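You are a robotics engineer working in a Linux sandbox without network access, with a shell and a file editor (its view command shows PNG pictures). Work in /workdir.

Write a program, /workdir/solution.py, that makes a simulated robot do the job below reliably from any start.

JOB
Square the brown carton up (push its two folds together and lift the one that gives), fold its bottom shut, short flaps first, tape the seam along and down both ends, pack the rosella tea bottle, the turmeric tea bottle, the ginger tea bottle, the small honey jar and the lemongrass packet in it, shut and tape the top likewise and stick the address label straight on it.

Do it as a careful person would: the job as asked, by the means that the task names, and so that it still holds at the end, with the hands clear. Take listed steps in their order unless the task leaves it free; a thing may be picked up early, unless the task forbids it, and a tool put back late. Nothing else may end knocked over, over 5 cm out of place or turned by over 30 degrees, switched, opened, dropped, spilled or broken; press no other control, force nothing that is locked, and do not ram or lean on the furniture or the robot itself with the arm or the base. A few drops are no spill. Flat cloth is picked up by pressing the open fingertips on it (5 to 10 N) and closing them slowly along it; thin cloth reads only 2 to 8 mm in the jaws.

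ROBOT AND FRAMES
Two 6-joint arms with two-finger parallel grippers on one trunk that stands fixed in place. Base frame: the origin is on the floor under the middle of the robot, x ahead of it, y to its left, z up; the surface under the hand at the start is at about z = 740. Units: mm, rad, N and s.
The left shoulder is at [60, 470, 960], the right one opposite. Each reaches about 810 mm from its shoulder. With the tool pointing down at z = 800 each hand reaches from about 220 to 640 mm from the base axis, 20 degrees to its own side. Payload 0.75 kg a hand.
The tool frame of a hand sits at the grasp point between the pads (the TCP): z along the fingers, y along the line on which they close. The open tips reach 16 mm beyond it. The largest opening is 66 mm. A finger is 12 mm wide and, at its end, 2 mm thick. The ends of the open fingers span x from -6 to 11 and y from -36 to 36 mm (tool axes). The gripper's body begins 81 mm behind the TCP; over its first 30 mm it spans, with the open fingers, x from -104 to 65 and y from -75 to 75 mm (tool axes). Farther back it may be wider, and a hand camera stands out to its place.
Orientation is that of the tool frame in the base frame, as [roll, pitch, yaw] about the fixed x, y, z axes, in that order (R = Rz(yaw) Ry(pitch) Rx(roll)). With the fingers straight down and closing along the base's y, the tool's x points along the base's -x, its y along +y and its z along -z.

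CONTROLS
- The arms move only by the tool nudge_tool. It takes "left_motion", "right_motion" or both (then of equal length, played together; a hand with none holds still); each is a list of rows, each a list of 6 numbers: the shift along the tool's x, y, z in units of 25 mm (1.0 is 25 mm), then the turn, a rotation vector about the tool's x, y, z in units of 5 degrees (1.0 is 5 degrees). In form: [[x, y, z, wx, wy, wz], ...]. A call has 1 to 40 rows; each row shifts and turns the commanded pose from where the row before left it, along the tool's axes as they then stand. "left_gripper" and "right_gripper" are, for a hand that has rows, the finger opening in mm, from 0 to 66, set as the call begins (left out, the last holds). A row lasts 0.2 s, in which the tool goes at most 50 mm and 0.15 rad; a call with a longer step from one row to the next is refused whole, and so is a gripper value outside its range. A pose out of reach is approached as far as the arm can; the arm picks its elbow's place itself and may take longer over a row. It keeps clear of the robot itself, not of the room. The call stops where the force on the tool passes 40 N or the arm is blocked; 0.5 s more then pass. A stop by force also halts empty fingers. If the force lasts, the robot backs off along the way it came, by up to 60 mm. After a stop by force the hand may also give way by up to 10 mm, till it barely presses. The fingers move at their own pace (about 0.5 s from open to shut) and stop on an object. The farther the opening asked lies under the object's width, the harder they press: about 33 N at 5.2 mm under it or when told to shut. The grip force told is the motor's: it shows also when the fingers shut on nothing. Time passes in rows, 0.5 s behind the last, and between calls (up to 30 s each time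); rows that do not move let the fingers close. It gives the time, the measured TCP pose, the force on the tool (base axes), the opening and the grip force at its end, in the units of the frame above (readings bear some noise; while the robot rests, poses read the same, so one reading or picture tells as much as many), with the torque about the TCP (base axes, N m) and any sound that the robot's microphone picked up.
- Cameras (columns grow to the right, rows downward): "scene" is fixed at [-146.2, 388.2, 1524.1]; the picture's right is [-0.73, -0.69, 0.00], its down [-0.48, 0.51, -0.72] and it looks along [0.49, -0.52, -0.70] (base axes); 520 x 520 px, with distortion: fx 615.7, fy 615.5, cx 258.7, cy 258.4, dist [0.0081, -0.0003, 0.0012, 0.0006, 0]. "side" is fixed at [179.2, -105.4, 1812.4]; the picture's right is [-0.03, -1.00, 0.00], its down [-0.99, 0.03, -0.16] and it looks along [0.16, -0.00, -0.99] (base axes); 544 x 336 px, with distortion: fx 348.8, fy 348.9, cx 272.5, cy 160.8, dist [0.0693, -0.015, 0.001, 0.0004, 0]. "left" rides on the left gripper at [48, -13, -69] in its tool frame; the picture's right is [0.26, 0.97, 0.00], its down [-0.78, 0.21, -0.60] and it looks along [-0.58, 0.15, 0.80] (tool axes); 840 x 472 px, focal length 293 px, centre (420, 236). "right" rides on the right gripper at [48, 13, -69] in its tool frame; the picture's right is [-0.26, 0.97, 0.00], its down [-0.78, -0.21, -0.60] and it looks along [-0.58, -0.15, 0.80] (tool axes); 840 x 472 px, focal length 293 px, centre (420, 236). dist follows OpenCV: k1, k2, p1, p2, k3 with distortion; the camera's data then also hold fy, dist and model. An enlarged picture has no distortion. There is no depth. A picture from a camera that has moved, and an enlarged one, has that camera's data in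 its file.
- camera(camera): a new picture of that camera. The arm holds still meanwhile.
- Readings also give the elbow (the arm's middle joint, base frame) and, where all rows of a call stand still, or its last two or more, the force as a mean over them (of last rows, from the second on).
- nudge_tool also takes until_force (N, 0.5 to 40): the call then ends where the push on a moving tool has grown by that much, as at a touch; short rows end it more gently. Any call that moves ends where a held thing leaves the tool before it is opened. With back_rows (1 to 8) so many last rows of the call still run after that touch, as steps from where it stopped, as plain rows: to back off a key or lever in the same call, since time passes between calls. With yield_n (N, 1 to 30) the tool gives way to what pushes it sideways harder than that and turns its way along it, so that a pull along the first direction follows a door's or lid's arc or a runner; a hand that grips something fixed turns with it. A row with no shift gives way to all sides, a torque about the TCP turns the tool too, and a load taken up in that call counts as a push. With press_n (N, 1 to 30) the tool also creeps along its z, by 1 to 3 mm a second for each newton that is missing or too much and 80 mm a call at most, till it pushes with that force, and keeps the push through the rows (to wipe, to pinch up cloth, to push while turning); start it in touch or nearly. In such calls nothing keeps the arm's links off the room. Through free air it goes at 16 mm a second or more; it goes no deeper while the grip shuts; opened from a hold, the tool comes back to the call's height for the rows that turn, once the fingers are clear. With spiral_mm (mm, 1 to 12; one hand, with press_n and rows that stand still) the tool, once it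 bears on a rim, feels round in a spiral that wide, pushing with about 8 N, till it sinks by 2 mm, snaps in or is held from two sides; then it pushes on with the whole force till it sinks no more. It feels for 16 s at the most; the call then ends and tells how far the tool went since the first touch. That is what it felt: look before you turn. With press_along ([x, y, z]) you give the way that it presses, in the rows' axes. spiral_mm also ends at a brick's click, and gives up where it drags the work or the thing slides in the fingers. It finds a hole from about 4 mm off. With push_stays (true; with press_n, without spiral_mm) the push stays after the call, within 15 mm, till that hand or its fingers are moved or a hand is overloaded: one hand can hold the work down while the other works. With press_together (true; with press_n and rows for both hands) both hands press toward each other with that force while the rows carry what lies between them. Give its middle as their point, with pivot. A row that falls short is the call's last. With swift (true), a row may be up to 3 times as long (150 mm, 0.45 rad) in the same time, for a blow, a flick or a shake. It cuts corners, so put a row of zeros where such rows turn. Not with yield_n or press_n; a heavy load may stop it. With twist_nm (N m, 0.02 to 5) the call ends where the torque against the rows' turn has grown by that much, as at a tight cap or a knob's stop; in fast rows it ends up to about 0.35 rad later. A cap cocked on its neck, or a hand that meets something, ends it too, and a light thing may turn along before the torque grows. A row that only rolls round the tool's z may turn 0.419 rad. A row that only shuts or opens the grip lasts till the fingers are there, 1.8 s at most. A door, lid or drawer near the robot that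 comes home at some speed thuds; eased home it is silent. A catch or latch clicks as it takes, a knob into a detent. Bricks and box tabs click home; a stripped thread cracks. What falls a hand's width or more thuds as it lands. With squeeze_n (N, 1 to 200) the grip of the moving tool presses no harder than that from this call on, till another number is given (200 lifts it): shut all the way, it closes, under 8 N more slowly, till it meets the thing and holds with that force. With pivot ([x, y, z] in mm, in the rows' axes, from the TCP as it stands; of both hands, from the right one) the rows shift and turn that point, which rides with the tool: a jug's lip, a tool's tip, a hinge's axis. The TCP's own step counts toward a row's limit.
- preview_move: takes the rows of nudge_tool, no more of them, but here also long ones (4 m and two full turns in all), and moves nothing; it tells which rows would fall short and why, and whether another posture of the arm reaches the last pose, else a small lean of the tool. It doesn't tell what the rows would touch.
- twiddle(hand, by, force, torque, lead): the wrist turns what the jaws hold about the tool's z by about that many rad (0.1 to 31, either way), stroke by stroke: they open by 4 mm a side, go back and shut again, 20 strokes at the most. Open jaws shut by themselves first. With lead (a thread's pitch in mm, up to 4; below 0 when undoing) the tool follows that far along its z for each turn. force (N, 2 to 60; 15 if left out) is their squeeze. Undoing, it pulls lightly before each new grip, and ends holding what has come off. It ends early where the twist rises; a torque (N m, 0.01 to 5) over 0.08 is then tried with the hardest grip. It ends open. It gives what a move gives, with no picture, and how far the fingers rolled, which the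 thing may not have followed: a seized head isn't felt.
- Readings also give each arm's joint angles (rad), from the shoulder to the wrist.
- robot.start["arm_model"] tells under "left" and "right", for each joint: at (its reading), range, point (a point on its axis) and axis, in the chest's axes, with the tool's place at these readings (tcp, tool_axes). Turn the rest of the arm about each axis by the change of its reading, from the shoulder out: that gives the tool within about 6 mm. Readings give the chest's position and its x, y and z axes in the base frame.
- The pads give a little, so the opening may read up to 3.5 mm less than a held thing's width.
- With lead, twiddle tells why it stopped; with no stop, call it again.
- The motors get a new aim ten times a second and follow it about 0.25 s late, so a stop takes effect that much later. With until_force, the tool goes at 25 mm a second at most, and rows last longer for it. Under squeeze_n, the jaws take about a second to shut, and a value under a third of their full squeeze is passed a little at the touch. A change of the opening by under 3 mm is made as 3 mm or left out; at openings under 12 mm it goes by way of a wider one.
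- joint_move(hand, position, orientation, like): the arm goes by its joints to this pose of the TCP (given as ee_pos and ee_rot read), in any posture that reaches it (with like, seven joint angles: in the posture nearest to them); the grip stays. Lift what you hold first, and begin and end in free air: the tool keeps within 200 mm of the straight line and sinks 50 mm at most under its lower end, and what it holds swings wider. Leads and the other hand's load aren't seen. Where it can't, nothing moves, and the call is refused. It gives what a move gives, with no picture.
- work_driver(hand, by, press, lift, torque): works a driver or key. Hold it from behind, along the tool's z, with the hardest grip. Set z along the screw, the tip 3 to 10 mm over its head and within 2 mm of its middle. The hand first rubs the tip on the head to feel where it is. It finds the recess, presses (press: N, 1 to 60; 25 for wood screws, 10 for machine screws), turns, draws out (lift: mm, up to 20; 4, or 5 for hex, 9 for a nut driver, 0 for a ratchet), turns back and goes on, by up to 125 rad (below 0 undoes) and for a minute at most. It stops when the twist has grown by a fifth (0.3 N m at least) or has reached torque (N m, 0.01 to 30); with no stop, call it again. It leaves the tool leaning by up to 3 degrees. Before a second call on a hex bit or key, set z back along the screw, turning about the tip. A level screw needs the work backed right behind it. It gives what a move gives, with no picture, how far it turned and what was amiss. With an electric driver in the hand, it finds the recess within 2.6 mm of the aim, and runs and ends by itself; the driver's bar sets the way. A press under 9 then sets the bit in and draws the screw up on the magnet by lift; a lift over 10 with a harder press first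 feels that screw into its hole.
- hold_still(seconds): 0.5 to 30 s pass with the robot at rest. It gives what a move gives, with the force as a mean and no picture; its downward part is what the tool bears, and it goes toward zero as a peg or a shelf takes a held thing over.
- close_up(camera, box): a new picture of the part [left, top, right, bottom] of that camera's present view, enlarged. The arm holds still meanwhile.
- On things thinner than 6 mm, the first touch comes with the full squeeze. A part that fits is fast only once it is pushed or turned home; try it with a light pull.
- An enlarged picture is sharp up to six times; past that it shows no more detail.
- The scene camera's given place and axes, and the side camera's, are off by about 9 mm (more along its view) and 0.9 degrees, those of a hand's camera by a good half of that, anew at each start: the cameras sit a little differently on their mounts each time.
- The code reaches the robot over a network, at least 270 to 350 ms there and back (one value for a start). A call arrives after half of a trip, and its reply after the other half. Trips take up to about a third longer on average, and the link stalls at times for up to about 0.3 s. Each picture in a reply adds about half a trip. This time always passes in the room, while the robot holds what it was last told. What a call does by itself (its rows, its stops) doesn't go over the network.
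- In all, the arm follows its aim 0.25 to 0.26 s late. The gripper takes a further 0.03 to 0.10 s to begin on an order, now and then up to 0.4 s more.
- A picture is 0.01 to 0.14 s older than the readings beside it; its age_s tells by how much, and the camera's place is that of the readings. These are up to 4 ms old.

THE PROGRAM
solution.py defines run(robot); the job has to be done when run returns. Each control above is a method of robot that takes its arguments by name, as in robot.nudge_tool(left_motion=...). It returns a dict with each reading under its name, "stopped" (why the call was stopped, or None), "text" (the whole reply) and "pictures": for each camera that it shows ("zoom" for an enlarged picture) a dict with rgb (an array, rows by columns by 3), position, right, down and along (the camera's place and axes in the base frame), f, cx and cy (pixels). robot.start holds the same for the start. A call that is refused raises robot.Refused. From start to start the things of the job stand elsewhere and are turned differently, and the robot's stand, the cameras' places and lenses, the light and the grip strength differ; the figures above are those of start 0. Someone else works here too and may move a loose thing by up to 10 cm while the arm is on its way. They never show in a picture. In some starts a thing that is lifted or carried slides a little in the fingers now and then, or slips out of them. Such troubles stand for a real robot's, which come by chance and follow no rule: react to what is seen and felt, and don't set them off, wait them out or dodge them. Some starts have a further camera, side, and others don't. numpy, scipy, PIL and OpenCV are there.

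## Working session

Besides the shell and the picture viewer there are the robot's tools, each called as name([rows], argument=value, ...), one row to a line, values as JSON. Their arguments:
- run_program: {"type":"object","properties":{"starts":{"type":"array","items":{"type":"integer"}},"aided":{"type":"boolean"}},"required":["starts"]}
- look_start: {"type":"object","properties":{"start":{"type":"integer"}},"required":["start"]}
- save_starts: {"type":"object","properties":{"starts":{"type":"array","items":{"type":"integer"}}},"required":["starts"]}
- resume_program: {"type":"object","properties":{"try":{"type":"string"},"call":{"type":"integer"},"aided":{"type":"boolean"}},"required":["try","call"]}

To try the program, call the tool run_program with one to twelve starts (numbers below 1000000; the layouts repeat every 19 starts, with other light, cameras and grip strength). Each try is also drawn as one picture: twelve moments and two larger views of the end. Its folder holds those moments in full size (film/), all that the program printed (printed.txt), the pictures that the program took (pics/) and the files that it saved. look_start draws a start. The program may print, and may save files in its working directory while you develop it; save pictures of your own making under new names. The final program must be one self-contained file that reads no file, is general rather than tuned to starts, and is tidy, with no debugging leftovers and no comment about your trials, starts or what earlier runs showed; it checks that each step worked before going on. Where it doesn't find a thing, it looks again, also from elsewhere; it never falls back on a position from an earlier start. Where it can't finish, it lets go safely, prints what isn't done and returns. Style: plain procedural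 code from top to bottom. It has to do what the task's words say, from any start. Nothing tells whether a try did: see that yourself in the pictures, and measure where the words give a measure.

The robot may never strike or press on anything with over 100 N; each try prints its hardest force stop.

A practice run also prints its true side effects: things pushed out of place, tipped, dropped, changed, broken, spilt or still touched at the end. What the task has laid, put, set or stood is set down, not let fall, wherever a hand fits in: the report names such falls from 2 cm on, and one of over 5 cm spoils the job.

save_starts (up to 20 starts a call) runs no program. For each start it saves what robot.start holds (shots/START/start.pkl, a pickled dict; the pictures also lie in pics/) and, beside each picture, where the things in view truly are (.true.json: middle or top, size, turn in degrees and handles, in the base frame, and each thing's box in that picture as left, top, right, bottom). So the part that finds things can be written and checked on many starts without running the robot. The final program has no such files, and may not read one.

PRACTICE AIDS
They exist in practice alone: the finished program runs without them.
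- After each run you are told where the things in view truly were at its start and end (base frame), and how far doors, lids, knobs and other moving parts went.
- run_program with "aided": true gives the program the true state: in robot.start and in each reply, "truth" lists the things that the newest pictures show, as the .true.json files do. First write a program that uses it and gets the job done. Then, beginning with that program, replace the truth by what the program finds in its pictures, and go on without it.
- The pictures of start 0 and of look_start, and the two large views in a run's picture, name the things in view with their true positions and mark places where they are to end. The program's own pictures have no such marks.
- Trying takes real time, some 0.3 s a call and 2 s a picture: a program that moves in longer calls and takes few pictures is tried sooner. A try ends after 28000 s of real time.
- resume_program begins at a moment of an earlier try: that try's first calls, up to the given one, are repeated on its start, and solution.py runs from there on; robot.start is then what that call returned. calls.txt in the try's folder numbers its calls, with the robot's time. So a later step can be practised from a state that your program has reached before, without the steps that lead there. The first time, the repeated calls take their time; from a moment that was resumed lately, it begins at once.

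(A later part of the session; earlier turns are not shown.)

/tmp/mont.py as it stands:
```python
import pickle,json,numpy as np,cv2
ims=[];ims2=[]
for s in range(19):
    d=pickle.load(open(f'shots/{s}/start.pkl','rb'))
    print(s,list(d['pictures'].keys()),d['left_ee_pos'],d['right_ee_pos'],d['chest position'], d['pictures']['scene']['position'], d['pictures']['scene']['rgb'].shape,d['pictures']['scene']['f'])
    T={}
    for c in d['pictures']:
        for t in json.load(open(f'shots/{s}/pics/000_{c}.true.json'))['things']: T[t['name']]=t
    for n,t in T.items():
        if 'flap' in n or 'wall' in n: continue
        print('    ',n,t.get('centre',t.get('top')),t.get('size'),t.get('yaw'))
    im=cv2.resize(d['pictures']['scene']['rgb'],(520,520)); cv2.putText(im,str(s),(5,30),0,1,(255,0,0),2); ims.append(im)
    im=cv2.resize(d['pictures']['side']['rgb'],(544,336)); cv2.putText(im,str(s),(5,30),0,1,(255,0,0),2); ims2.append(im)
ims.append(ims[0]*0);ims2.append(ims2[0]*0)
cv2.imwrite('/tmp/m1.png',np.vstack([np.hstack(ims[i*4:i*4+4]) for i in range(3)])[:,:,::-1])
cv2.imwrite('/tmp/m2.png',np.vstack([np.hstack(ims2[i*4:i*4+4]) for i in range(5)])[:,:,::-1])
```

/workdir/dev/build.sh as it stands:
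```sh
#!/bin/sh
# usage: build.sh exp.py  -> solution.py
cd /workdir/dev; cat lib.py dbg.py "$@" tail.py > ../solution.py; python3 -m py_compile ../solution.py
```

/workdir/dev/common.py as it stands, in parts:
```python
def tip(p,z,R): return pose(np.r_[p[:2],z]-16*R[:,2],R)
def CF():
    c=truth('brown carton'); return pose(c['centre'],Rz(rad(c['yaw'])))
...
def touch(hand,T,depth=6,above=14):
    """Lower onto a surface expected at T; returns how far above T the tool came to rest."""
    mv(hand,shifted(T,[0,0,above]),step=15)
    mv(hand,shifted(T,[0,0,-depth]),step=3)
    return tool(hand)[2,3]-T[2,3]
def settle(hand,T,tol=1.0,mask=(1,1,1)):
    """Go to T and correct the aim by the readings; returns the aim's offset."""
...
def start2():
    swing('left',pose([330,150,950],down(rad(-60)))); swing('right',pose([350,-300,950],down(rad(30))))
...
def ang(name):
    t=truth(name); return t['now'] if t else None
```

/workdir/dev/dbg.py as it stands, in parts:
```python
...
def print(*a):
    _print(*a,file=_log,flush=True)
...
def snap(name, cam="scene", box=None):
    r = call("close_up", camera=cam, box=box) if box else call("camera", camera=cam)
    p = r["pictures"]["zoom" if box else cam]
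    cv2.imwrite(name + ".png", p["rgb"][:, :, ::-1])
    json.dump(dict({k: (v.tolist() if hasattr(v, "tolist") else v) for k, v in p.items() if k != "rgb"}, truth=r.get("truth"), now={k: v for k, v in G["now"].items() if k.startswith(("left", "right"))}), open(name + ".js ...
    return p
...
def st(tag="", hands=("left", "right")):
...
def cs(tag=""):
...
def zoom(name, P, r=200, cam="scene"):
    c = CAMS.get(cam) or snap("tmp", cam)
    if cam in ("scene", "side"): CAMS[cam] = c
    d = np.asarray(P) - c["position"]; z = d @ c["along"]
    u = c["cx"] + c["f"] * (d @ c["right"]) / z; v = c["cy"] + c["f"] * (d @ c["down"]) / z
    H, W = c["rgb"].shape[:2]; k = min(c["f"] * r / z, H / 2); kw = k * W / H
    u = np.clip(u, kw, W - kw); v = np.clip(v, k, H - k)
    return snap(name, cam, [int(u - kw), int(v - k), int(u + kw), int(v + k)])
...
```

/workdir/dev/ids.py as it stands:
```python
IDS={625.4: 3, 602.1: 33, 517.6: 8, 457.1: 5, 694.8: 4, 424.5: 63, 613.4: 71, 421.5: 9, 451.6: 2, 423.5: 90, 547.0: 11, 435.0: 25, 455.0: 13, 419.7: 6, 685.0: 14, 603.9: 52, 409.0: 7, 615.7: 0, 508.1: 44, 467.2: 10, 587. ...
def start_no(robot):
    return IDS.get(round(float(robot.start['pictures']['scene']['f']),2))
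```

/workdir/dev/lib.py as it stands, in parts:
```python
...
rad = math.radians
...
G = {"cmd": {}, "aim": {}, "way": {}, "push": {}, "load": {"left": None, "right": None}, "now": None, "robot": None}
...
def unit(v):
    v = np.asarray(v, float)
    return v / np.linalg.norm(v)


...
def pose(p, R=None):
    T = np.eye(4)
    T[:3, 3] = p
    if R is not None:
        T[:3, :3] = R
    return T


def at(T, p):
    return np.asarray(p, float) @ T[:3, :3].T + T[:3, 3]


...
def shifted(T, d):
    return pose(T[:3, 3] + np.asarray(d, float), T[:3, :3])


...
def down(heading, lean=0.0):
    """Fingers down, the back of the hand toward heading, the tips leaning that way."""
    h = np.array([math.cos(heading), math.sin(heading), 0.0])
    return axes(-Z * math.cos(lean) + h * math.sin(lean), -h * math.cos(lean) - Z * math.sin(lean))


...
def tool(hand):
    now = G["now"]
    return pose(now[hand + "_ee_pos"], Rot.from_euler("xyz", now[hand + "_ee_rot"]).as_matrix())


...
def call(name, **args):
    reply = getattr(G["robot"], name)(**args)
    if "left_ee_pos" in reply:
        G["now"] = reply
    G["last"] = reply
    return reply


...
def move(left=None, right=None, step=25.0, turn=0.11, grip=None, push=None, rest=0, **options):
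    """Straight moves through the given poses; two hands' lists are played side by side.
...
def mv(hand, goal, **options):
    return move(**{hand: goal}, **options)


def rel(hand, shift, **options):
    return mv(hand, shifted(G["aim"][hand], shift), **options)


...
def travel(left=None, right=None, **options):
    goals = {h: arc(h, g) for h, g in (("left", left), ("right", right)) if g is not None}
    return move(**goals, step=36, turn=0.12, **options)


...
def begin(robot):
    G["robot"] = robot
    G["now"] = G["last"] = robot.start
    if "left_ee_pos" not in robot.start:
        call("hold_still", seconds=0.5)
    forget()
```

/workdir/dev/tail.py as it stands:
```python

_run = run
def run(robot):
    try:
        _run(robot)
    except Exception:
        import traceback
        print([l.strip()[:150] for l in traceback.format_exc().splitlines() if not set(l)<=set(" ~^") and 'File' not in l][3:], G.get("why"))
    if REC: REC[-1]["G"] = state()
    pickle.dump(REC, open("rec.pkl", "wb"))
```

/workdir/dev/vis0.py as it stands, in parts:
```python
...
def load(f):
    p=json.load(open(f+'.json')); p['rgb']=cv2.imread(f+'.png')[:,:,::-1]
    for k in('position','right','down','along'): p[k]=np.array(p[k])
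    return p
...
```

View /tmp/a.png

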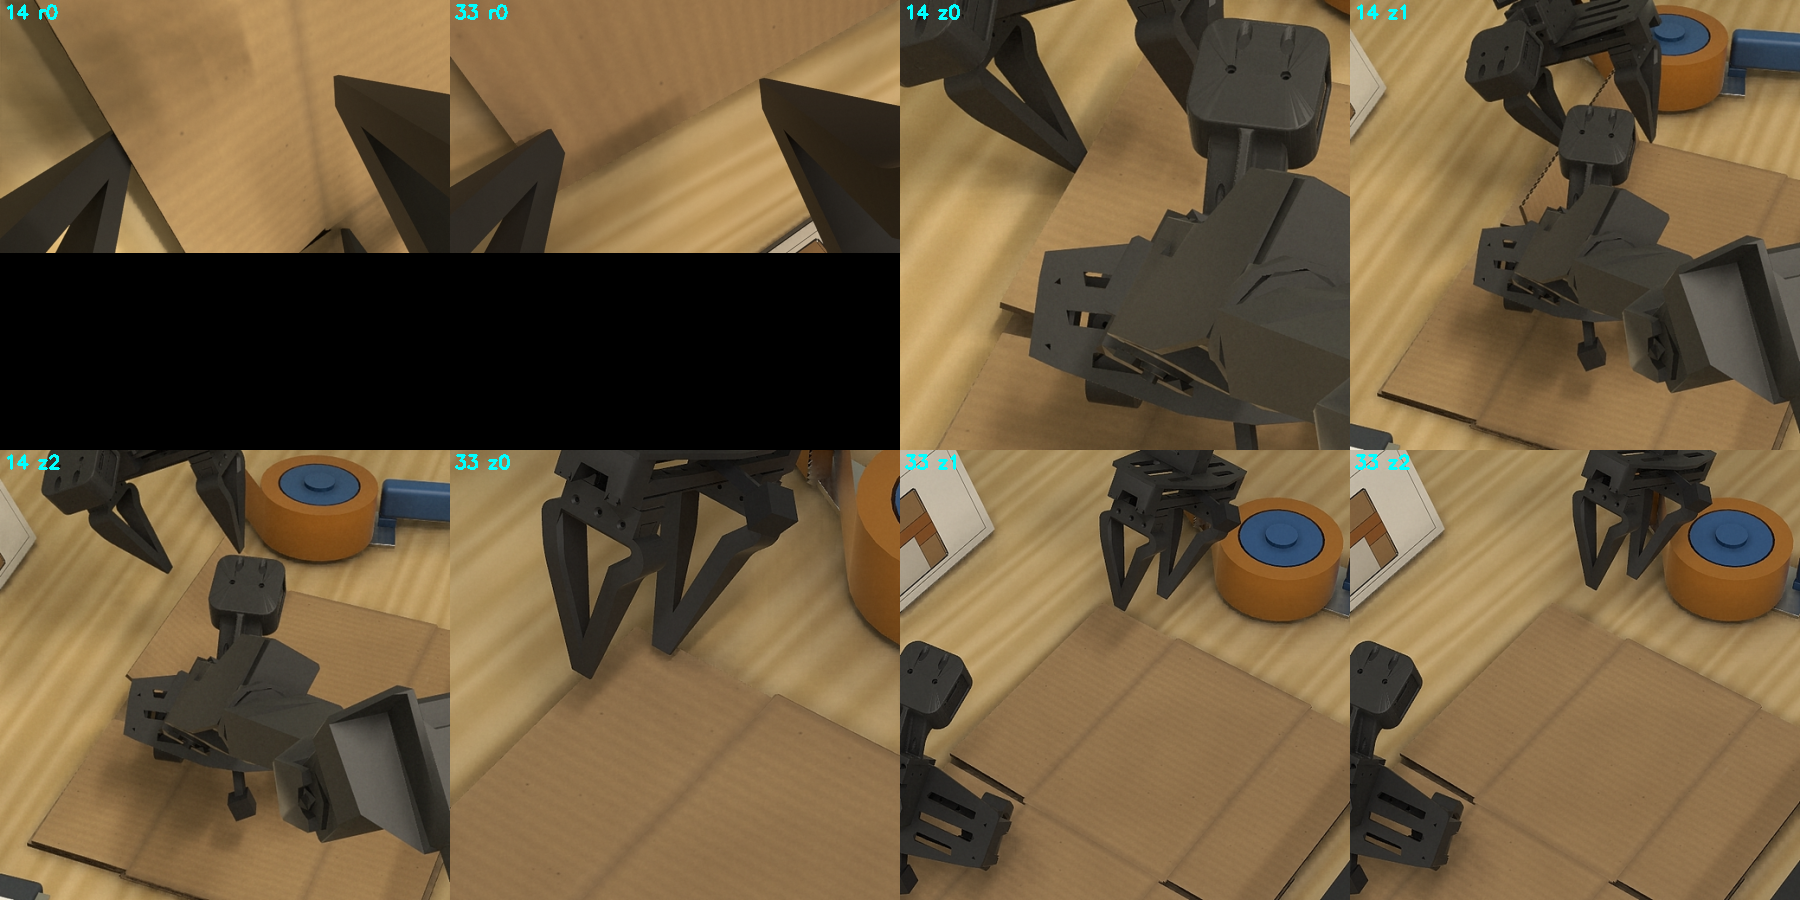

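```bash
cd /workdir/dev
cat > e9.py <<'E'
def exact(hovers,leanL=15,leanR=22,F=20):
    start2(); C=CF()
    RL=down(rad(-90),rad(leanL)); RR=down(rad(90),rad(leanR))
    travel(left=tip(at(C,[-121,0,0]),870,RL),right=tip(at(C,[276,0,0]),790,RR),grip=0)
    T=tip(at(C,[-121,0,0]),740+6*math.sin(rad(leanL)),RL); dl=touch('left',T,4); st('l',['left'])
    L0=shifted(T,[0,0,dl-2]); mv('left',L0)
    z0=740+6*math.sin(rad(leanR))
    T=tip(at(C,[276,0,0]),z0,RR); dz=touch('right',T,2); st('touch',['right'])
    for hover in hovers:
        C=CF()
        off=settle('right',tip(at(C,[273,0,0]),z0+dz+hover,RR),0.6); st('hov%g'%hover,['right'])
        mv('right',shifted(tip(at(C,[268,0,0]),z0+dz+hover,RR),off),step=3); 
        off[2]+=T[2,3]+dz+hover-tool('right')[2,3]
        mv('right',shifted(tip(at(C,[256 if hover==hovers[0] else 261,0,0]),z0+dz+hover,RR),off),step=3); st('in'); cs()
        snap(f'r{hover}','right',[340,130,500,220])
        if hover==hovers[0]: snap(f'l{hover}','left',[340,130,500,220])
        R0=G['aim']['right']
        for f in (F/2,F):
            move(left=L0,right=R0,push={'left':[0,-f,-2],'right':[0,f,0]},rest=3); st('push%g'%f); cs()
        for dzz in (8,20,35):
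            mv('right',shifted(R0,[0,dzz**2/400,dzz]),push=[0,F,0],step=3); st('lift%g'%dzz); cs()
        if (ang('left wall') or 0)>4 or (ang('back wall') or 180)<176:
            zoom('z1',at(C,[75,0,30]),220); cs(); return
        mv('right',R0,push=[0,F/2,0],step=5); move(left=L0,right=R0,rest=2); rel('right',[0,-15,0],step=8)
def run(robot):
    n=start_no(robot)
    begin(robot)
    {14:lambda:exact([4,2,6]),33:lambda:exact([5,3,1],leanL=10,F=26)}[n]()
E
./build.sh ids.py common.py e9.py
```

```text
(no output)
```

run_program(starts=[14,33], aided=true)

```text
start 14: the program ran to its end; ended at 36 s after 22 calls; force stops 0; side effects: order carton right is still touched; order carton back is still touched; order carton left is still touched; picture: runs/023_start14/film.png
truly, at the start (base frame, mm): brown carton middle [363.0, -75.0, 742.0], turned -90.0 degrees; rosella tea bottle middle [421.0, 278.0, 795.0], turned 113.0 degrees; brown carton inside top [303.0, -75.0, 818.0], turned -90.0 degrees; turmeric tea bottle middle [247.0, 180.0, 795.0], turned -92.0 degrees; ginger tea bottle middle [251.0, 255.0, 795.0], turned -106.0 degrees; small honey jar middle [316.0, 140.0, 772.0], turned 88.0 degrees; lemongrass packet middle [334.0, 259.0, 770.0], turned 87.0 degrees; address label middle [478.0, 175.0, 815.0], turned -90.0 degrees; brown carton left wall middle [363.0, -40.0, 748.0], turned to 2.0 degrees (shut 90.0, open 0.0); brown carton left bottom flap middle [263.0, -40.0, 748.0], turned to 0.0 degrees (shut 90.0, open 0.0); brown carton front bottom flap middle [259.0, -75.0, 742.0], turned to 0.0 degrees (shut 90.0, open 0.0); brown carton left top flap middle [463.0, -40.0, 748.0], turned to 0.0 degrees (shut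 90.0, open 0.0); brown carton front top flap middle [467.0, -75.0, 742.0], turned to 0.0 degrees (shut 90.0, open 0.0); brown carton back wall middle [363.0, -225.0, 751.0], turned to 178.0 degrees (shut 90.0, open 0.0); brown carton back bottom flap middle [259.0, -225.0, 751.0], turned to 0.0 degrees (shut 90.0, open 0.0); brown carton back top flap middle [467.0, -225.0, 751.0], turned to 0.0 degrees (shut 90.0, open 0.0)
truly, at the end (base frame, mm): brown carton middle [362.0, -68.0, 742.0], turned -91.0 degrees; rosella tea bottle middle [421.0, 278.0, 795.0], turned 113.0 degrees; brown carton inside top [303.0, -68.0, 819.0], turned -91.0 degrees; turmeric tea bottle middle [247.0, 180.0, 795.0], turned -92.0 degrees; ginger tea bottle middle [251.0, 255.0, 795.0], turned -106.0 degrees; small honey jar middle [316.0, 140.0, 772.0], turned 88.0 degrees; lemongrass packet middle [334.0, 259.0, 770.0], turned 87.0 degrees; address label middle [478.0, 175.0, 815.0], turned -90.0 degrees; brown carton left wall middle [363.0, -30.0, 767.0], turned to 16.4 degrees (shut 90.0, open 0.0); brown carton right wall middle [360.0, -251.0, 763.0], turned to 16.4 degrees (shut 90.0, open 0.0); brown carton back wall middle [361.0, -212.0, 788.0], turned to 163.6 degrees (shut 90.0, open 0.0); brown carton left top flap middle [463.0, -31.0, 767.0], turned to 0.0 degrees (shut 90.0, open 0.0); brown carton left bottom flap middle [263.0, -29.0, 767.0], turned to 0.0 degrees (shut 90.0, open 0.0); brown carton right top flap middle [460.0, -252.0, 763.0], turned to -0.0 degrees (shut 90.0, open 0.0); brown carton right bottom flap middle [260.0, -250.0, 763.0], turned to -0.0 degrees (shut 90.0, open 0.0); blue tape gun middle [372.0, -471.0, 769.0], turned 10.0 degrees
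truly, parts that move: brown carton left wall turns from 90 (shut) to 0 (open) degrees: 2 at the start, 2 to 16.4 on the way, 16.4 at the end; brown carton left bottom flap turns from 90 (shut) to 0 (open) degrees: 0 at the start, 0 to 0 on the way, 0 at the end; brown carton front bottom flap turns from 90 (shut) to 0 (open) degrees: 0 at the start, 0 to 0 on the way, 0 at the end; brown carton left top flap turns from 90 (shut) to 0 (open) degrees: 0 at the start, 0 to 0 on the way, 0 at the end; brown carton front top flap turns from 90 (shut) to 0 (open) degrees: 0 at the start, 0 to 0 on the way, 0 at the end; brown carton back wall turns from 90 (shut) to 0 (open) degrees: 178 at the start, 163.6 to 178 on the way, 163.6 at the end; brown carton back bottom flap turns from 90 (shut) to 0 (open) degrees: 0 at the start, 0 to 0 on the way, 0 at the end; brown carton back top flap turns from 90 (shut) to 0 (open) degrees: 0 at the start, 0 to 0 on the way, 0 at the end

start 33: the program ran to its end; ended at 33 s after 21 calls; force stops 0; side effects: order carton is still touched; order carton right is still touched; order carton back is still touched; order carton left is still touched; picture: runs/023_start33/film.png
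truly, at the start (base frame, mm): brown carton middle [363.0, -75.0, 742.0], turned -90.0 degrees; rosella tea bottle middle [421.0, 278.0, 795.0], turned 113.0 degrees; brown carton inside top [303.0, -75.0, 818.0], turned -90.0 degrees; turmeric tea bottle middle [247.0, 180.0, 795.0], turned -92.0 degrees; ginger tea bottle middle [251.0, 255.0, 795.0], turned -106.0 degrees; small honey jar middle [316.0, 140.0, 772.0], turned 88.0 degrees; lemongrass packet middle [334.0, 259.0, 770.0], turned 87.0 degrees; address label middle [478.0, 175.0, 815.0], turned -90.0 degrees; brown carton left wall middle [363.0, -40.0, 748.0], turned to 2.0 degrees (shut 90.0, open 0.0); brown carton left bottom flap middle [263.0, -40.0, 748.0], turned to 0.0 degrees (shut 90.0, open 0.0); brown carton front bottom flap middle [259.0, -75.0, 742.0], turned to 0.0 degrees (shut 90.0, open 0.0); brown carton left top flap middle [463.0, -40.0, 748.0], turned to 0.0 degrees (shut 90.0, open 0.0); brown carton front top flap middle [467.0, -75.0, 742.0], turned to 0.0 degrees (shut 90.0, open 0.0); brown carton back wall middle [363.0, -225.0, 751.0], turned to 178.0 degrees (shut 90.0, open 0.0); brown carton back bottom flap middle [259.0, -225.0, 751.0], turned to 0.0 degrees (shut 90.0, open 0.0); label feeder middle [504.0, 175.0, 777.0], turned -90.0 degrees
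truly, at the end (base frame, mm): brown carton middle [361.0, -67.0, 742.0], turned -90.0 degrees; rosella tea bottle middle [421.0, 278.0, 795.0], turned 113.0 degrees; brown carton inside top [302.0, -67.0, 819.0], turned -90.0 degrees; turmeric tea bottle middle [247.0, 180.0, 795.0], turned -92.0 degrees; ginger tea bottle middle [251.0, 255.0, 795.0], turned -106.0 degrees; small honey jar middle [316.0, 140.0, 772.0], turned 88.0 degrees; lemongrass packet middle [334.0, 259.0, 770.0], turned 87.0 degrees; address label middle [478.0, 175.0, 815.0], turned -90.0 degrees; brown carton left wall middle [361.0, -28.0, 768.0], turned to 17.7 degrees (shut 90.0, open 0.0); brown carton right wall middle [361.0, -250.0, 765.0], turned to 17.7 degrees (shut 90.0, open 0.0); brown carton back wall middle [361.0, -210.0, 791.0], turned to 162.3 degrees (shut 90.0, open 0.0); brown carton left top flap middle [461.0, -28.0, 768.0], turned to 0.0 degrees (shut 90.0, open 0.0); brown carton left bottom flap middle [261.0, -28.0, 768.0], turned to 0.0 degrees (shut 90.0, open 0.0); brown carton right top flap middle [461.0, -249.0, 765.0], turned to -0.0 degrees (shut 90.0, open 0.0); brown carton right bottom flap middle [261.0, -249.0, 765.0], turned to -0.0 degrees (shut 90.0, open 0.0); blue tape gun middle [372.0, -471.0, 769.0], turned 10.0 degrees
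truly, parts that move: brown carton left wall turns from 90 (shut) to 0 (open) degrees: 2 at the start, 2 to 17.7 on the way, 17.7 at the end; brown carton left bottom flap turns from 90 (shut) to 0 (open) degrees: 0 at the start, 0 to 0 on the way, 0 at the end; brown carton front bottom flap turns from 90 (shut) to 0 (open) degrees: 0 at the start, 0 to 0 on the way, 0 at the end; brown carton left top flap turns from 90 (shut) to 0 (open) degrees: 0 at the start, 0 to 0 on the way, 0 at the end; brown carton front top flap turns from 90 (shut) to 0 (open) degrees: 0 at the start, 0 to 0 on the way, 0 at the end; brown carton back wall turns from 90 (shut) to 0 (open) degrees: 178 at the start, 162.3 to 178 on the way, 162.3 at the end; brown carton back bottom flap turns from 90 (shut) to 0 (open) degrees: 0 at the start, 0 to 0 on the way, 0 at the end; brown carton back top flap turns from 90 (shut) to 0 (open) degrees: 0 at the start, 0 to 0 on the way, 0 at the end
```

```bash
cd /workdir/dev; ./log; ./mont.py -c 4 -w 450 'r[0-9]*' 'l[0-9]*' 'z*'
```

```text
## /workdir/runs/023_start14
l t=14 |l [360 52 753] e=[-2.6 1.5 -0.2] F=[-4 7 10] g=0
touch t=18 |r [362 -358 759] e=[-1.2 -0.7 4.] F=[-13 -5 25] g=0
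hov4 t=22 |r [364 -353 764] e=[-0.4 0.6 -0.] F=[-3 0 -1] g=0
in t=25 |l [361 51 753] e=[-2.3 1.1 1.9] F=[-8 11 13] g=0 |r [363 -339 763] e=[-0.2 -1.6 -0.3] F=[-3 -2 3] g=0
 C=[363 -73 742] -90/0 lw=2
push10 t=28 |l [362 48 753] e=[-1.2 -1.7 2.1] F=[-5 16 9] g=0 |r [361 -332 763] e=[-2.4 5.7 -0.5] F=[-2 -7 2] g=0
 C=[363 -66 742] -90/0 lw=2
push20 t=29 |l [363 47 753] e=[0.4 -3. 2.1] F=[-1 20 3] g=0 |r [362 -333 763] e=[-1.9 4.7 -0.2] F=[-3 -19 3] g=0
 C=[364 -66 742] -91/0 lw=2
lift8 t=31 |l [363 46 753] e=[-0.4 -3.7 2.1] F=[0 20 2] g=0 |r [361 -333 772] e=[-2. 4.3 1.] F=[1 -18 -6] g=0
 C=[363 -67 742] -91/0 lw=5.5
lift20 t=33 |l [361 45 753] e=[-1.8 -4.7 2.2] F=[0 20 1] g=0 |r [361 -333 784] e=[-2.2 4. 0.5] F=[-1 -18 -4] g=0
 C=[362 -68 742] -91/0 lw=10
lift35 t=35 |l [361 45 753] e=[-1.8 -4.7 2.2] F=[-1 20 2] g=0 |r [362 -330 800] e=[-1.8 5. 1.6] F=[-1 -18 -4] g=0
 C=[362 -68 742] -91/0 lw=16.4
 C=[362 -68 742] -91/0 lw=16.4
## /workdir/runs/023_start33
l t=13 |l [362 50 754] e=[-1.1 1.7 0.7] F=[-5 8 8] g=0
touch t=17 |r [362 -358 759] e=[-1.2 -0.8 4.1] F=[-13 -5 25] g=0
hov5 t=20 |r [363 -353 765] e=[-1.3 0.8 0.5] F=[-4 -1 2] g=0
in t=23 |l [362 50 753] e=[-1. 1.7 1.9] F=[-7 10 11] g=0 |r [363 -338 764] e=[-0.8 -1. -0.7] F=[-4 -2 3] g=0
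 C=[363 -72 742] -90/0 lw=2
push13 t=25 |l [362 48 753] e=[-1. -0.6 1.9] F=[-3 17 6] g=0 |r [363 -332 764] e=[-0.7 5.6 0.3] F=[1 -11 1] g=0
 C=[363 -65 742] -90/0 lw=2
push26 t=27 |l [362 47 753] e=[-0.7 -1.6 1.7] F=[-4 32 4] g=0 |r [364 -332 764] e=[-0.5 5. 0.2] F=[-2 -24 2] g=0
 C=[363 -66 742] -90/0 lw=2.4
lift8 t=28 |l [362 47 753] e=[-1.4 -2.1 1.8] F=[-4 30 4] g=0 |r [362 -332 773] e=[-2.5 4.7 1.1] F=[0 -23 -6] g=0
 C=[362 -66 742] -90/0 lw=5.8
lift20 t=30 |l [361 46 753] e=[-1.8 -2.4 1.8] F=[-5 31 4] g=0 |r [363 -331 786] e=[-1.1 5.3 2.] F=[0 -23 -4] g=0
 C=[362 -67 742] -90/0 lw=10.9
lift35 t=32 |l [360 46 753] e=[-2.5 -2.7 1.8] F=[-5 31 3] g=0 |r [364 -328 803] e=[-0.5 6.5 3.8] F=[-1 -22 -2] g=0
 C=[361 -67 742] -90/0 lw=17.6
 C=[361 -67 742] -90/0 lw=17.7
['/workdir/runs/023_start14', '/workdir/runs/023_start33'] 6
```

View /tmp/a.png

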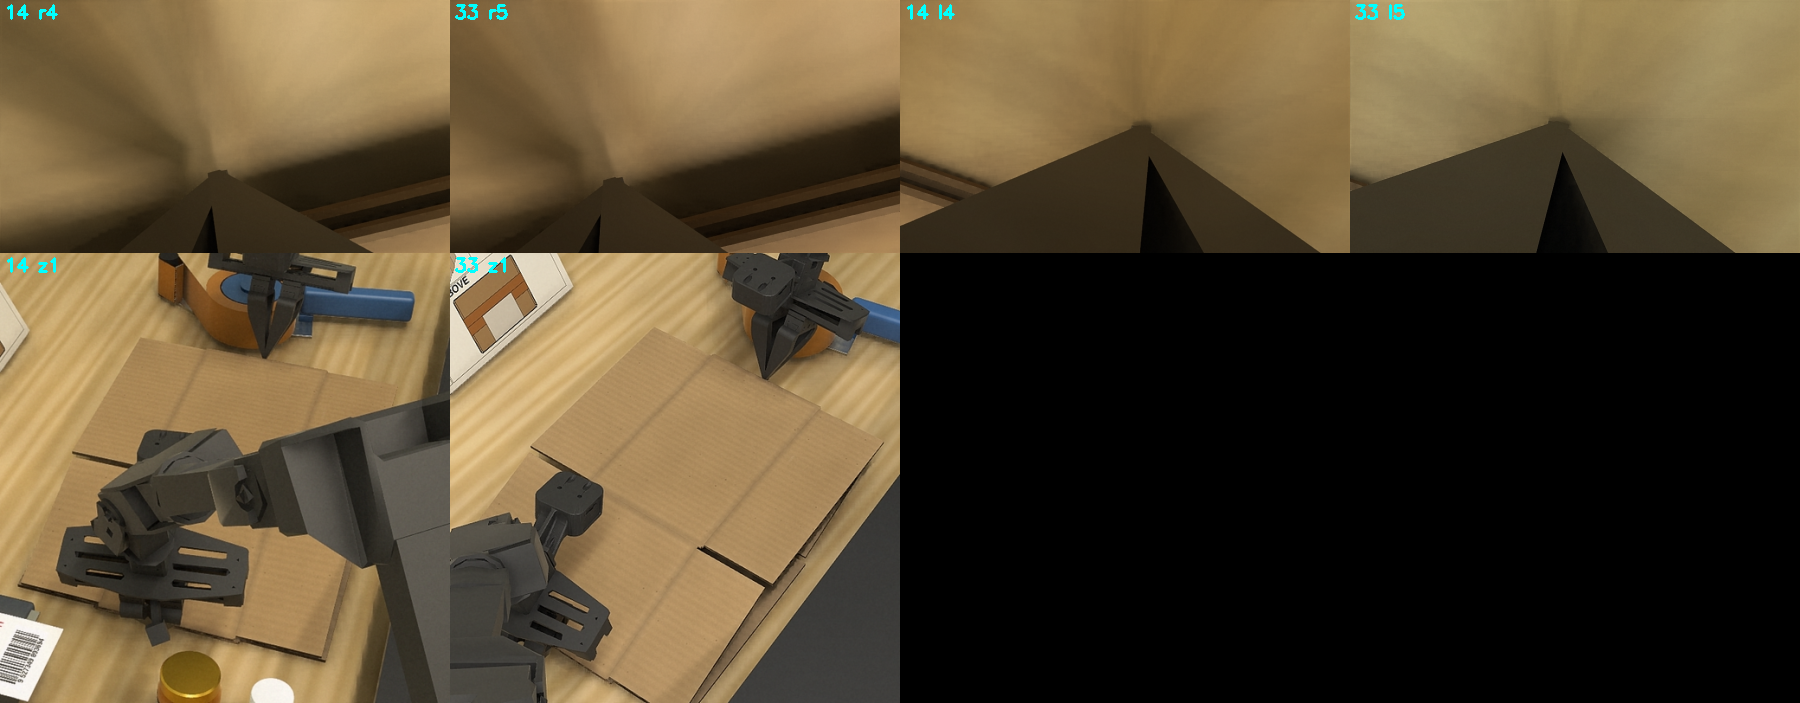

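```bash
cd /workdir/dev
cat ../runs/023_start14/calls.txt | cut -c1-150; python3 - <<'E'
import pickle
R=pickle.load(open('/workdir/runs/023_start14/rec.pkl','rb'))
print(len(R),[r['name'][:5] for r in R]); print(R[-1]['G'].keys())
E
```

```text
1 1.7 s joint_move
2 4.2 s joint_move
3 9.0 s nudge_tool
4 11.5 s nudge_tool
5 13.5 s nudge_tool
6 14.6 s nudge_tool
7 16.1 s nudge_tool
8 18.2 s nudge_tool
9 19.7 s nudge_tool
10 20.8 s nudge_tool
11 21.9 s nudge_tool
12 23.2 s nudge_tool
13 25.0 s nudge_tool
14 25.4 s close_up
15 25.9 s close_up
16 27.8 s nudge_tool
17 29.4 s nudge_tool
18 30.9 s nudge_tool
19 32.8 s nudge_tool
20 34.8 s nudge_tool
21 35.2 s camera
22 35.8 s close_up
22 ['joint', 'joint', 'nudge', 'nudge', 'nudge', 'nudge', 'nudge', 'nudge', 'nudge', 'nudge', 'nudge', 'nudge', 'nudge', 'close', 'close', 'nudge', 'nudge', 'nudge', 'nudge', 'nudge', 'camer', 'close']
dict_keys(['cmd', 'aim', 'way', 'push', 'load'])
```

```bash
cd /workdir/dev; cat > mkres.py <<'E'
#!/usr/bin/env python3
"""mkres.py run start call -> res.py holding the program's state after that call of that try"""
import sys,pickle,base64,glob
run,start,n=map(int,sys.argv[1:4])
d=glob.glob(f'/workdir/runs/{run:03d}_start{start}*')[0]
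R=pickle.load(open(d+'/rec.pkl','rb'))
total=len(open(d+'/calls.txt').read().strip().splitlines())
i=n-1-(total-len(R))
print(d,'calls',total,'rec',len(R),'index',i,R[i]['name'])
assert i>=0
now=next((r['reply'] for r in R[i::-1] if 'left_ee_pos' in r['reply']),None)
open('/workdir/dev/res.py','w').write(f'''
def resume(robot):
    import base64
    g,now=pickle.loads(base64.b64decode({base64.b64encode(pickle.dumps((R[i]['G'],now)))!r}))
    G.update(g); G["robot"]=robot; G["last"]=robot.start; G["now"]=robot.start if "left_ee_pos" in robot.start else now
''')
E
chmod +x mkres.py; ./mkres.py 23 14 20
cat > e10.py <<'E'
CORNER=np.array([-6,0,16.])
def folds(th,ps):
    th,ps=rad(th),rad(ps)
    return 213*np.array([0,math.cos(ps),math.sin(ps)]), 143*np.array([0,-math.cos(th-ps),math.sin(th-ps)])
def folds(th,ps):
    th,ps=rad(th),rad(ps)
    return 220*np.array([0,math.cos(ps),math.sin(ps)]), 150*np.array([0,-math.cos(th-ps),math.sin(th-ps)])
def run(robot):
    resume(robot)
    A0=at(tool('left'),CORNER); C0=at(tool('right'),CORNER); a0,c0=folds(16.4,0)
    print(A0,C0,C0-A0,c0-a0)
    for th,ps,ll,lr,F in ((30,5,18,22,14),(45,15,23,20,11),(60,25,30,20,8),(75,33,33,20,7),(90,40,35,20,6),(105,46,38,20,5),(115,50,40,20,5),(125,55,42,20,5),(115,45,45,20,3),(105,35,48,20,2),(95,30,48,20,1),(80,25,48,20,0)):
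        a,c=folds(th,ps); A=A0+a-a0; C=C0+c-c0; d=unit(A-C)*F
        RL=down(rad(-90),rad(ll)); RR=down(rad(90),rad(lr))
        move(left=pose(A-RL@CORNER,RL),right=pose(C-RR@CORNER,RR),push={'left':-d,'right':d},step=8,turn=0.04); st(f'{th},{ps}'); cs()
        if th in (60,90,125,80): zoom(f'z{th:03d}',[363,-130,820],240); cs()
    move(left=shifted(G['aim']['left'],[0,30,10]),right=shifted(G['aim']['right'],[0,-30,30])); zoom('zz',[363,-130,820],240); cs()
E
./build.sh res.py common.py e10.py
```

```text
/workdir/runs/023_start14 calls 22 rec 22 index 19 nudge_tool
```

resume_program(try="023_start14", call=20, aided=true)

```text
start 14: the program ran to its end; ended at 60 s after 19 calls; force stops 0; side effects: none; picture: runs/024_start14/film.png
truly, at the start (base frame, mm): brown carton middle [363.0, -75.0, 742.0], turned -90.0 degrees; rosella tea bottle middle [421.0, 278.0, 795.0], turned 113.0 degrees; brown carton inside top [303.0, -75.0, 818.0], turned -90.0 degrees; turmeric tea bottle middle [247.0, 180.0, 795.0], turned -92.0 degrees; ginger tea bottle middle [251.0, 255.0, 795.0], turned -106.0 degrees; small honey jar middle [316.0, 140.0, 772.0], turned 88.0 degrees; lemongrass packet middle [334.0, 259.0, 770.0], turned 87.0 degrees; address label middle [478.0, 175.0, 815.0], turned -90.0 degrees; brown carton left wall middle [363.0, -40.0, 748.0], turned to 2.0 degrees (shut 90.0, open 0.0); brown carton left bottom flap middle [263.0, -40.0, 748.0], turned to 0.0 degrees (shut 90.0, open 0.0); brown carton front bottom flap middle [259.0, -75.0, 742.0], turned to 0.0 degrees (shut 90.0, open 0.0); brown carton left top flap middle [463.0, -40.0, 748.0], turned to 0.0 degrees (shut 90.0, open 0.0); brown carton front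 top flap middle [467.0, -75.0, 742.0], turned to 0.0 degrees (shut 90.0, open 0.0); brown carton back wall middle [363.0, -225.0, 751.0], turned to 178.0 degrees (shut 90.0, open 0.0); brown carton back bottom flap middle [259.0, -225.0, 751.0], turned to 0.0 degrees (shut 90.0, open 0.0); brown carton back top flap middle [467.0, -225.0, 751.0], turned to 0.0 degrees (shut 90.0, open 0.0)
truly, at the end (base frame, mm): brown carton middle [371.0, -57.0, 742.0], turned -94.0 degrees; rosella tea bottle middle [421.0, 278.0, 795.0], turned 113.0 degrees; brown carton inside top [312.0, -53.0, 819.0], turned -94.0 degrees; turmeric tea bottle middle [247.0, 180.0, 795.0], turned -92.0 degrees; ginger tea bottle middle [251.0, 255.0, 795.0], turned -106.0 degrees; small honey jar middle [316.0, 140.0, 772.0], turned 88.0 degrees; lemongrass packet middle [334.0, 259.0, 770.0], turned 87.0 degrees; address label middle [478.0, 175.0, 815.0], turned -90.0 degrees; brown carton left wall middle [376.0, 23.0, 813.0], turned to 65.3 degrees (shut 90.0, open 0.0); brown carton left bottom flap middle [277.0, 30.0, 813.0], turned to 0.0 degrees (shut 90.0, open 0.0); brown carton left top flap middle [476.0, 16.0, 813.0], turned to 0.0 degrees (shut 90.0, open 0.0); brown carton right wall middle [361.0, -200.0, 811.0], turned to 65.3 degrees (shut 90.0, open 0.0); brown carton right top flap middle [461.0, -207.0, 811.0], turned to 0.0 degrees (shut 90.0, open 0.0); brown carton right bottom flap middle [262.0, -193.0, 811.0], turned to 0.0 degrees (shut 90.0, open 0.0); brown carton back wall middle [367.0, -120.0, 882.0], turned to 114.7 degrees (shut 90.0, open 0.0); label feeder middle [504.0, 175.0, 777.0], turned -90.0 degrees
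truly, parts that move: brown carton left wall turns from 90 (shut) to 0 (open) degrees: 2 at the start, 2 to 130.2 on the way, 65.3 at the end; brown carton left bottom flap turns from 90 (shut) to 0 (open) degrees: 0 at the start, 0 to 0 on the way, 0 at the end; brown carton front bottom flap turns from 90 (shut) to 0 (open) degrees: 0 at the start, 0 to 0 on the way, -0 at the end; brown carton left top flap turns from 90 (shut) to 0 (open) degrees: 0 at the start, 0 to 0 on the way, 0 at the end; brown carton front top flap turns from 90 (shut) to 0 (open) degrees: 0 at the start, 0 to 0 on the way, 0 at the end; brown carton back wall turns from 90 (shut) to 0 (open) degrees: 178 at the start, 49.8 to 178 on the way, 114.7 at the end; brown carton back bottom flap turns from 90 (shut) to 0 (open) degrees: 0 at the start, 0 to 0 on the way, 0 at the end; brown carton back top flap turns from 90 (shut) to 0 (open) degrees: 0 at the start, 0 to 0 on the way, 0 at the end
```

```bash
cd /workdir/dev; ./log; ./mont.py -c 5 -w 380 'z*'
```

```text
## /workdir/runs/024_start14
[361.1 35.3 739.2] [361.4 -317.8 787.5] [0.3 -353.1 48.4] [0. -363.9 42.4]
30,5 t=36 |l [362 42 775] e=[0.9 -3.2 3.5] F=[8 4 -7] g=0 |r [362 -324 823] e=[0.2 -2.4 1.8] F=[-2 -16 -1] g=0
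 C=[363 -72 753] -91/6 lw=31.9
45,15 t=38 |l [360 35 814] e=[-0.9 -4.8 5.1] F=[7 1 -4] g=0 |r [363 -317 836] e=[1.2 -2.2 2.9] F=[0 -14 -1] g=0
 C=[363 -76 774] -91/17 lw=48.7
60,25 t=40 |l [357 23 846] e=[-4. -5.1 3.] F=[7 -3 -2] g=0 |r [363 -309 847] e=[1.8 -0.8 2.8] F=[-1 -8 -2] g=0
 C=[362 -81 791] -91/27 lw=63.8
 C=[362 -81 791] -91/27 lw=64 rw=64
75,33 t=43 |l [357 10 871] e=[-4.2 -3.5 1.6] F=[1 3 -4] g=0 |r [362 -295 861] e=[0.5 1.9 2.4] F=[0 -7 -2] g=0
 C=[362 -87 804] -91/35 lw=79.2 rw=79.2
90,40 t=45 |l [356 -7 892] e=[-4.7 -4.6 1.8] F=[0 2 -5] g=0 |r [361 -278 874] e=[-0.2 3. 1.3] F=[1 -3 -4] g=0
 C=[361 -95 815] -91/42 lw=94.9 rw=94.9
 C=[361 -95 816] -91/43 lw=95.1 rw=95.1
105,46 t=47 |l [355 -20 906] e=[-5.9 -2.3 -0.3] F=[-2 5 -2] g=0 |r [359 -259 888] e=[-2.8 3.5 1.2] F=[2 -2 -5] g=0
 C=[360 -101 824] -91/48 lw=109 rw=109
115,50 t=48 |l [354 -31 915] e=[-6.8 -3. -1.2] F=[-5 9 1] g=0 |r [359 -244 895] e=[-2.6 4.3 0.9] F=[-6 -5 -1] g=0
 C=[360 -107 828] -91/52 lw=119.6 rw=119.6
125,55 t=50 |l [354 -48 926] e=[-7. -4.1 -1.5] F=[-5 8 0] g=0 |r [359 -232 900] e=[-2.3 4.6 1.] F=[-5 -5 -2] g=0
 C=[360 -116 834] -91/57 lw=130.2 rw=130.2
 C=[360 -116 834] -91/57 lw=130.2 rw=130.2
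115,45 t=52 |l [357 -15 902] e=[-4.2 -1.8 0.3] F=[9 -8 -2] g=0 |r [359 -232 900] e=[-2.6 3.9 0.4] F=[-4 -3 0] g=0
 C=[365 -98 823] -92/47 lw=118.5 rw=118.5
105,35 t=54 |l [361 11 873] e=[-0.4 -0.3 1.6] F=[1 0 3] g=0 |r [359 -232 900] e=[-2.5 3.8 0.4] F=[-2 -2 0] g=0
 C=[369 -83 808] -93/37 lw=107.2 rw=107.2
95,30 t=56 |l [361 21 856] e=[-0.3 -0.8 0.1] F=[1 -1 2] g=0 |r [360 -248 894] e=[-0.9 0.6 -0.2] F=[6 2 -2] g=0
 C=[369 -79 798] -94/31 lw=96.1 rw=96.1
80,25 t=57 |l [363 32 837] e=[1.5 0.9 -1.6] F=[1 -1 2] g=0 |r [362 -272 882] e=[0.3 -0.5 0.5] F=[5 2 0] g=0
 C=[370 -73 789] -94/25 lw=70.8 rw=70.8
 C=[370 -73 788] -94/25 lw=64.3 rw=64.3
 C=[371 -57 742] -94/0 lw=65.3 rw=65.3
['/workdir/runs/024_start14'] 5
```

View /tmp/a.png

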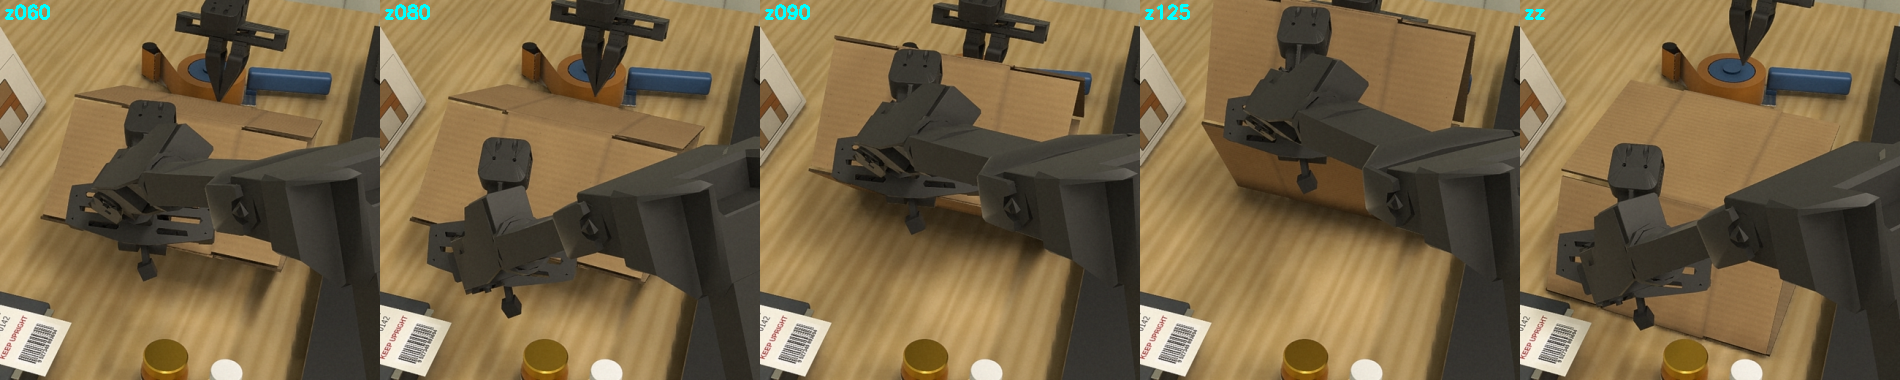

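```bash
cd /workdir/dev
cat > sq.py <<'E'
CORNER=np.array([-6,0,16.])
def folds(th,ps):
    th,ps=rad(th),rad(ps)
    return 220*np.array([0,math.cos(ps),math.sin(ps)]), 150*np.array([0,-math.cos(th-ps),math.sin(th-ps)])
def crack(hover=4.5,leanL=12,leanR=22,F=22):
    start2(); C=CF()
    RL=down(rad(-90),rad(leanL)); RR=down(rad(90),rad(leanR))
    travel(left=tip(at(C,[-121,0,0]),870,RL),right=tip(at(C,[276,0,0]),790,RR),grip=0)
    T=tip(at(C,[-121,0,0]),740+6*math.sin(rad(leanL)),RL); dl=touch('left',T,4)
    L0=shifted(T,[0,0,dl-2]); mv('left',L0)
    z0=740+6*math.sin(rad(leanR))
    T=tip(at(C,[276,0,0]),z0,RR); dz=touch('right',T,2)
    off=settle('right',tip(at(C,[271,0,0]),z0+dz+hover,RR),0.6)
    R0=shifted(tip(at(C,[254,0,0]),z0+dz+hover,RR),off)
    mv('right',R0,step=3)
    for f in (F/2,F):
        move(left=L0,right=R0,push={'left':[0,-f,-2],'right':[0,f,0]},rest=2)
    mv('right',shifted(R0,[0,3,35]),push=[0,F,0],step=3); st('lift'); cs()
    a0,c0=folds(16.4,0)
    G['A0']=at(tool('left'),CORNER)-a0; G['C0']=at(tool('right'),CORNER)-c0
def squeeze(th,ps,ll,lr,F,dy=0):
    a,c=folds(th,ps); A=G['A0']+a+[0,dy,0]; C=G['C0']+c+[0,dy,0]; d=unit(A-C)*F
    RL=down(rad(-90),rad(ll)); RR=down(rad(90),rad(lr))
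    move(left=pose(A-RL@CORNER,RL),right=pose(C-RR@CORNER,RR),push={'left':-d,'right':d},step=8,turn=0.04); st(f'{th},{ps}'); cs()
E
cat > e10.py <<'E'
UP=((30,5,18,22,14),(45,15,23,20,11),(60,25,30,20,8),(90,40,35,20,5))
def look(n): zoom(n,[363,-130,820],240); cs(n)
def hold():
    crack()
    for a in UP: squeeze(*a)
    call('hold_still',seconds=25); cs('held')
    squeeze(65,27,35,20,0); squeeze(50,18,30,20,0); squeeze(35,10,25,20,0); rel('right',[0,-30,10]); look('z1')
    call('hold_still',seconds=15); look('z2')
def cycle():
    crack()
    for a in UP: squeeze(*a)
    for i in range(3):
        squeeze(60,25,30,20,1); squeeze(90,40,35,20,5)
    squeeze(65,27,35,20,0); squeeze(50,18,30,20,0); squeeze(35,10,25,20,0); rel('right',[0,-30,10]); look('z1')
def flatten():
    crack()
    for a in ((30,4,18,22,14,-20),(45,6,28,20,11,-50),(60,6,40,20,8,-85),(75,6,46,20,6,-120),(88,4,50,20,5,-150)): squeeze(*a)
    look('z0')
    RR=down(rad(90),rad(20))
    def go(th,F):
        C=G['C0']+folds(th,0)[1]+[0,-150,0]
        mv('right',pose(C-RR@CORNER,RR),push=F,step=8); st(f'{th}',['right']); cs()
    go(90,[0,4,-12])
    rel('left',[0,70,60]); travel(left=pose([300,200,950],down(rad(-60)))); cs('left off')
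    for th,F in ((100,[0,3,-12]),(115,[0,2,-11]),(130,[0,0,-10]),(145,[0,0,-9]),(160,[0,0,-9]),(170,[0,0,-9]),(176,[0,0,-9])): go(th,F)
    look('z1')
    for th,F in ((160,[0,0,-6]),(140,[0,0,-5]),(120,[0,0,-4]),(100,[0,0,-2]),(90,[0,0,0])): go(th,F)
    rel('right',[0,-20,30]); look('z2')
def run(robot):
    n=start_no(robot)
    begin(robot)
    {14:hold,33:flatten,52:cycle}[n]()
E
./build.sh ids.py common.py sq.py e10.py
```

```text
(no output)
```

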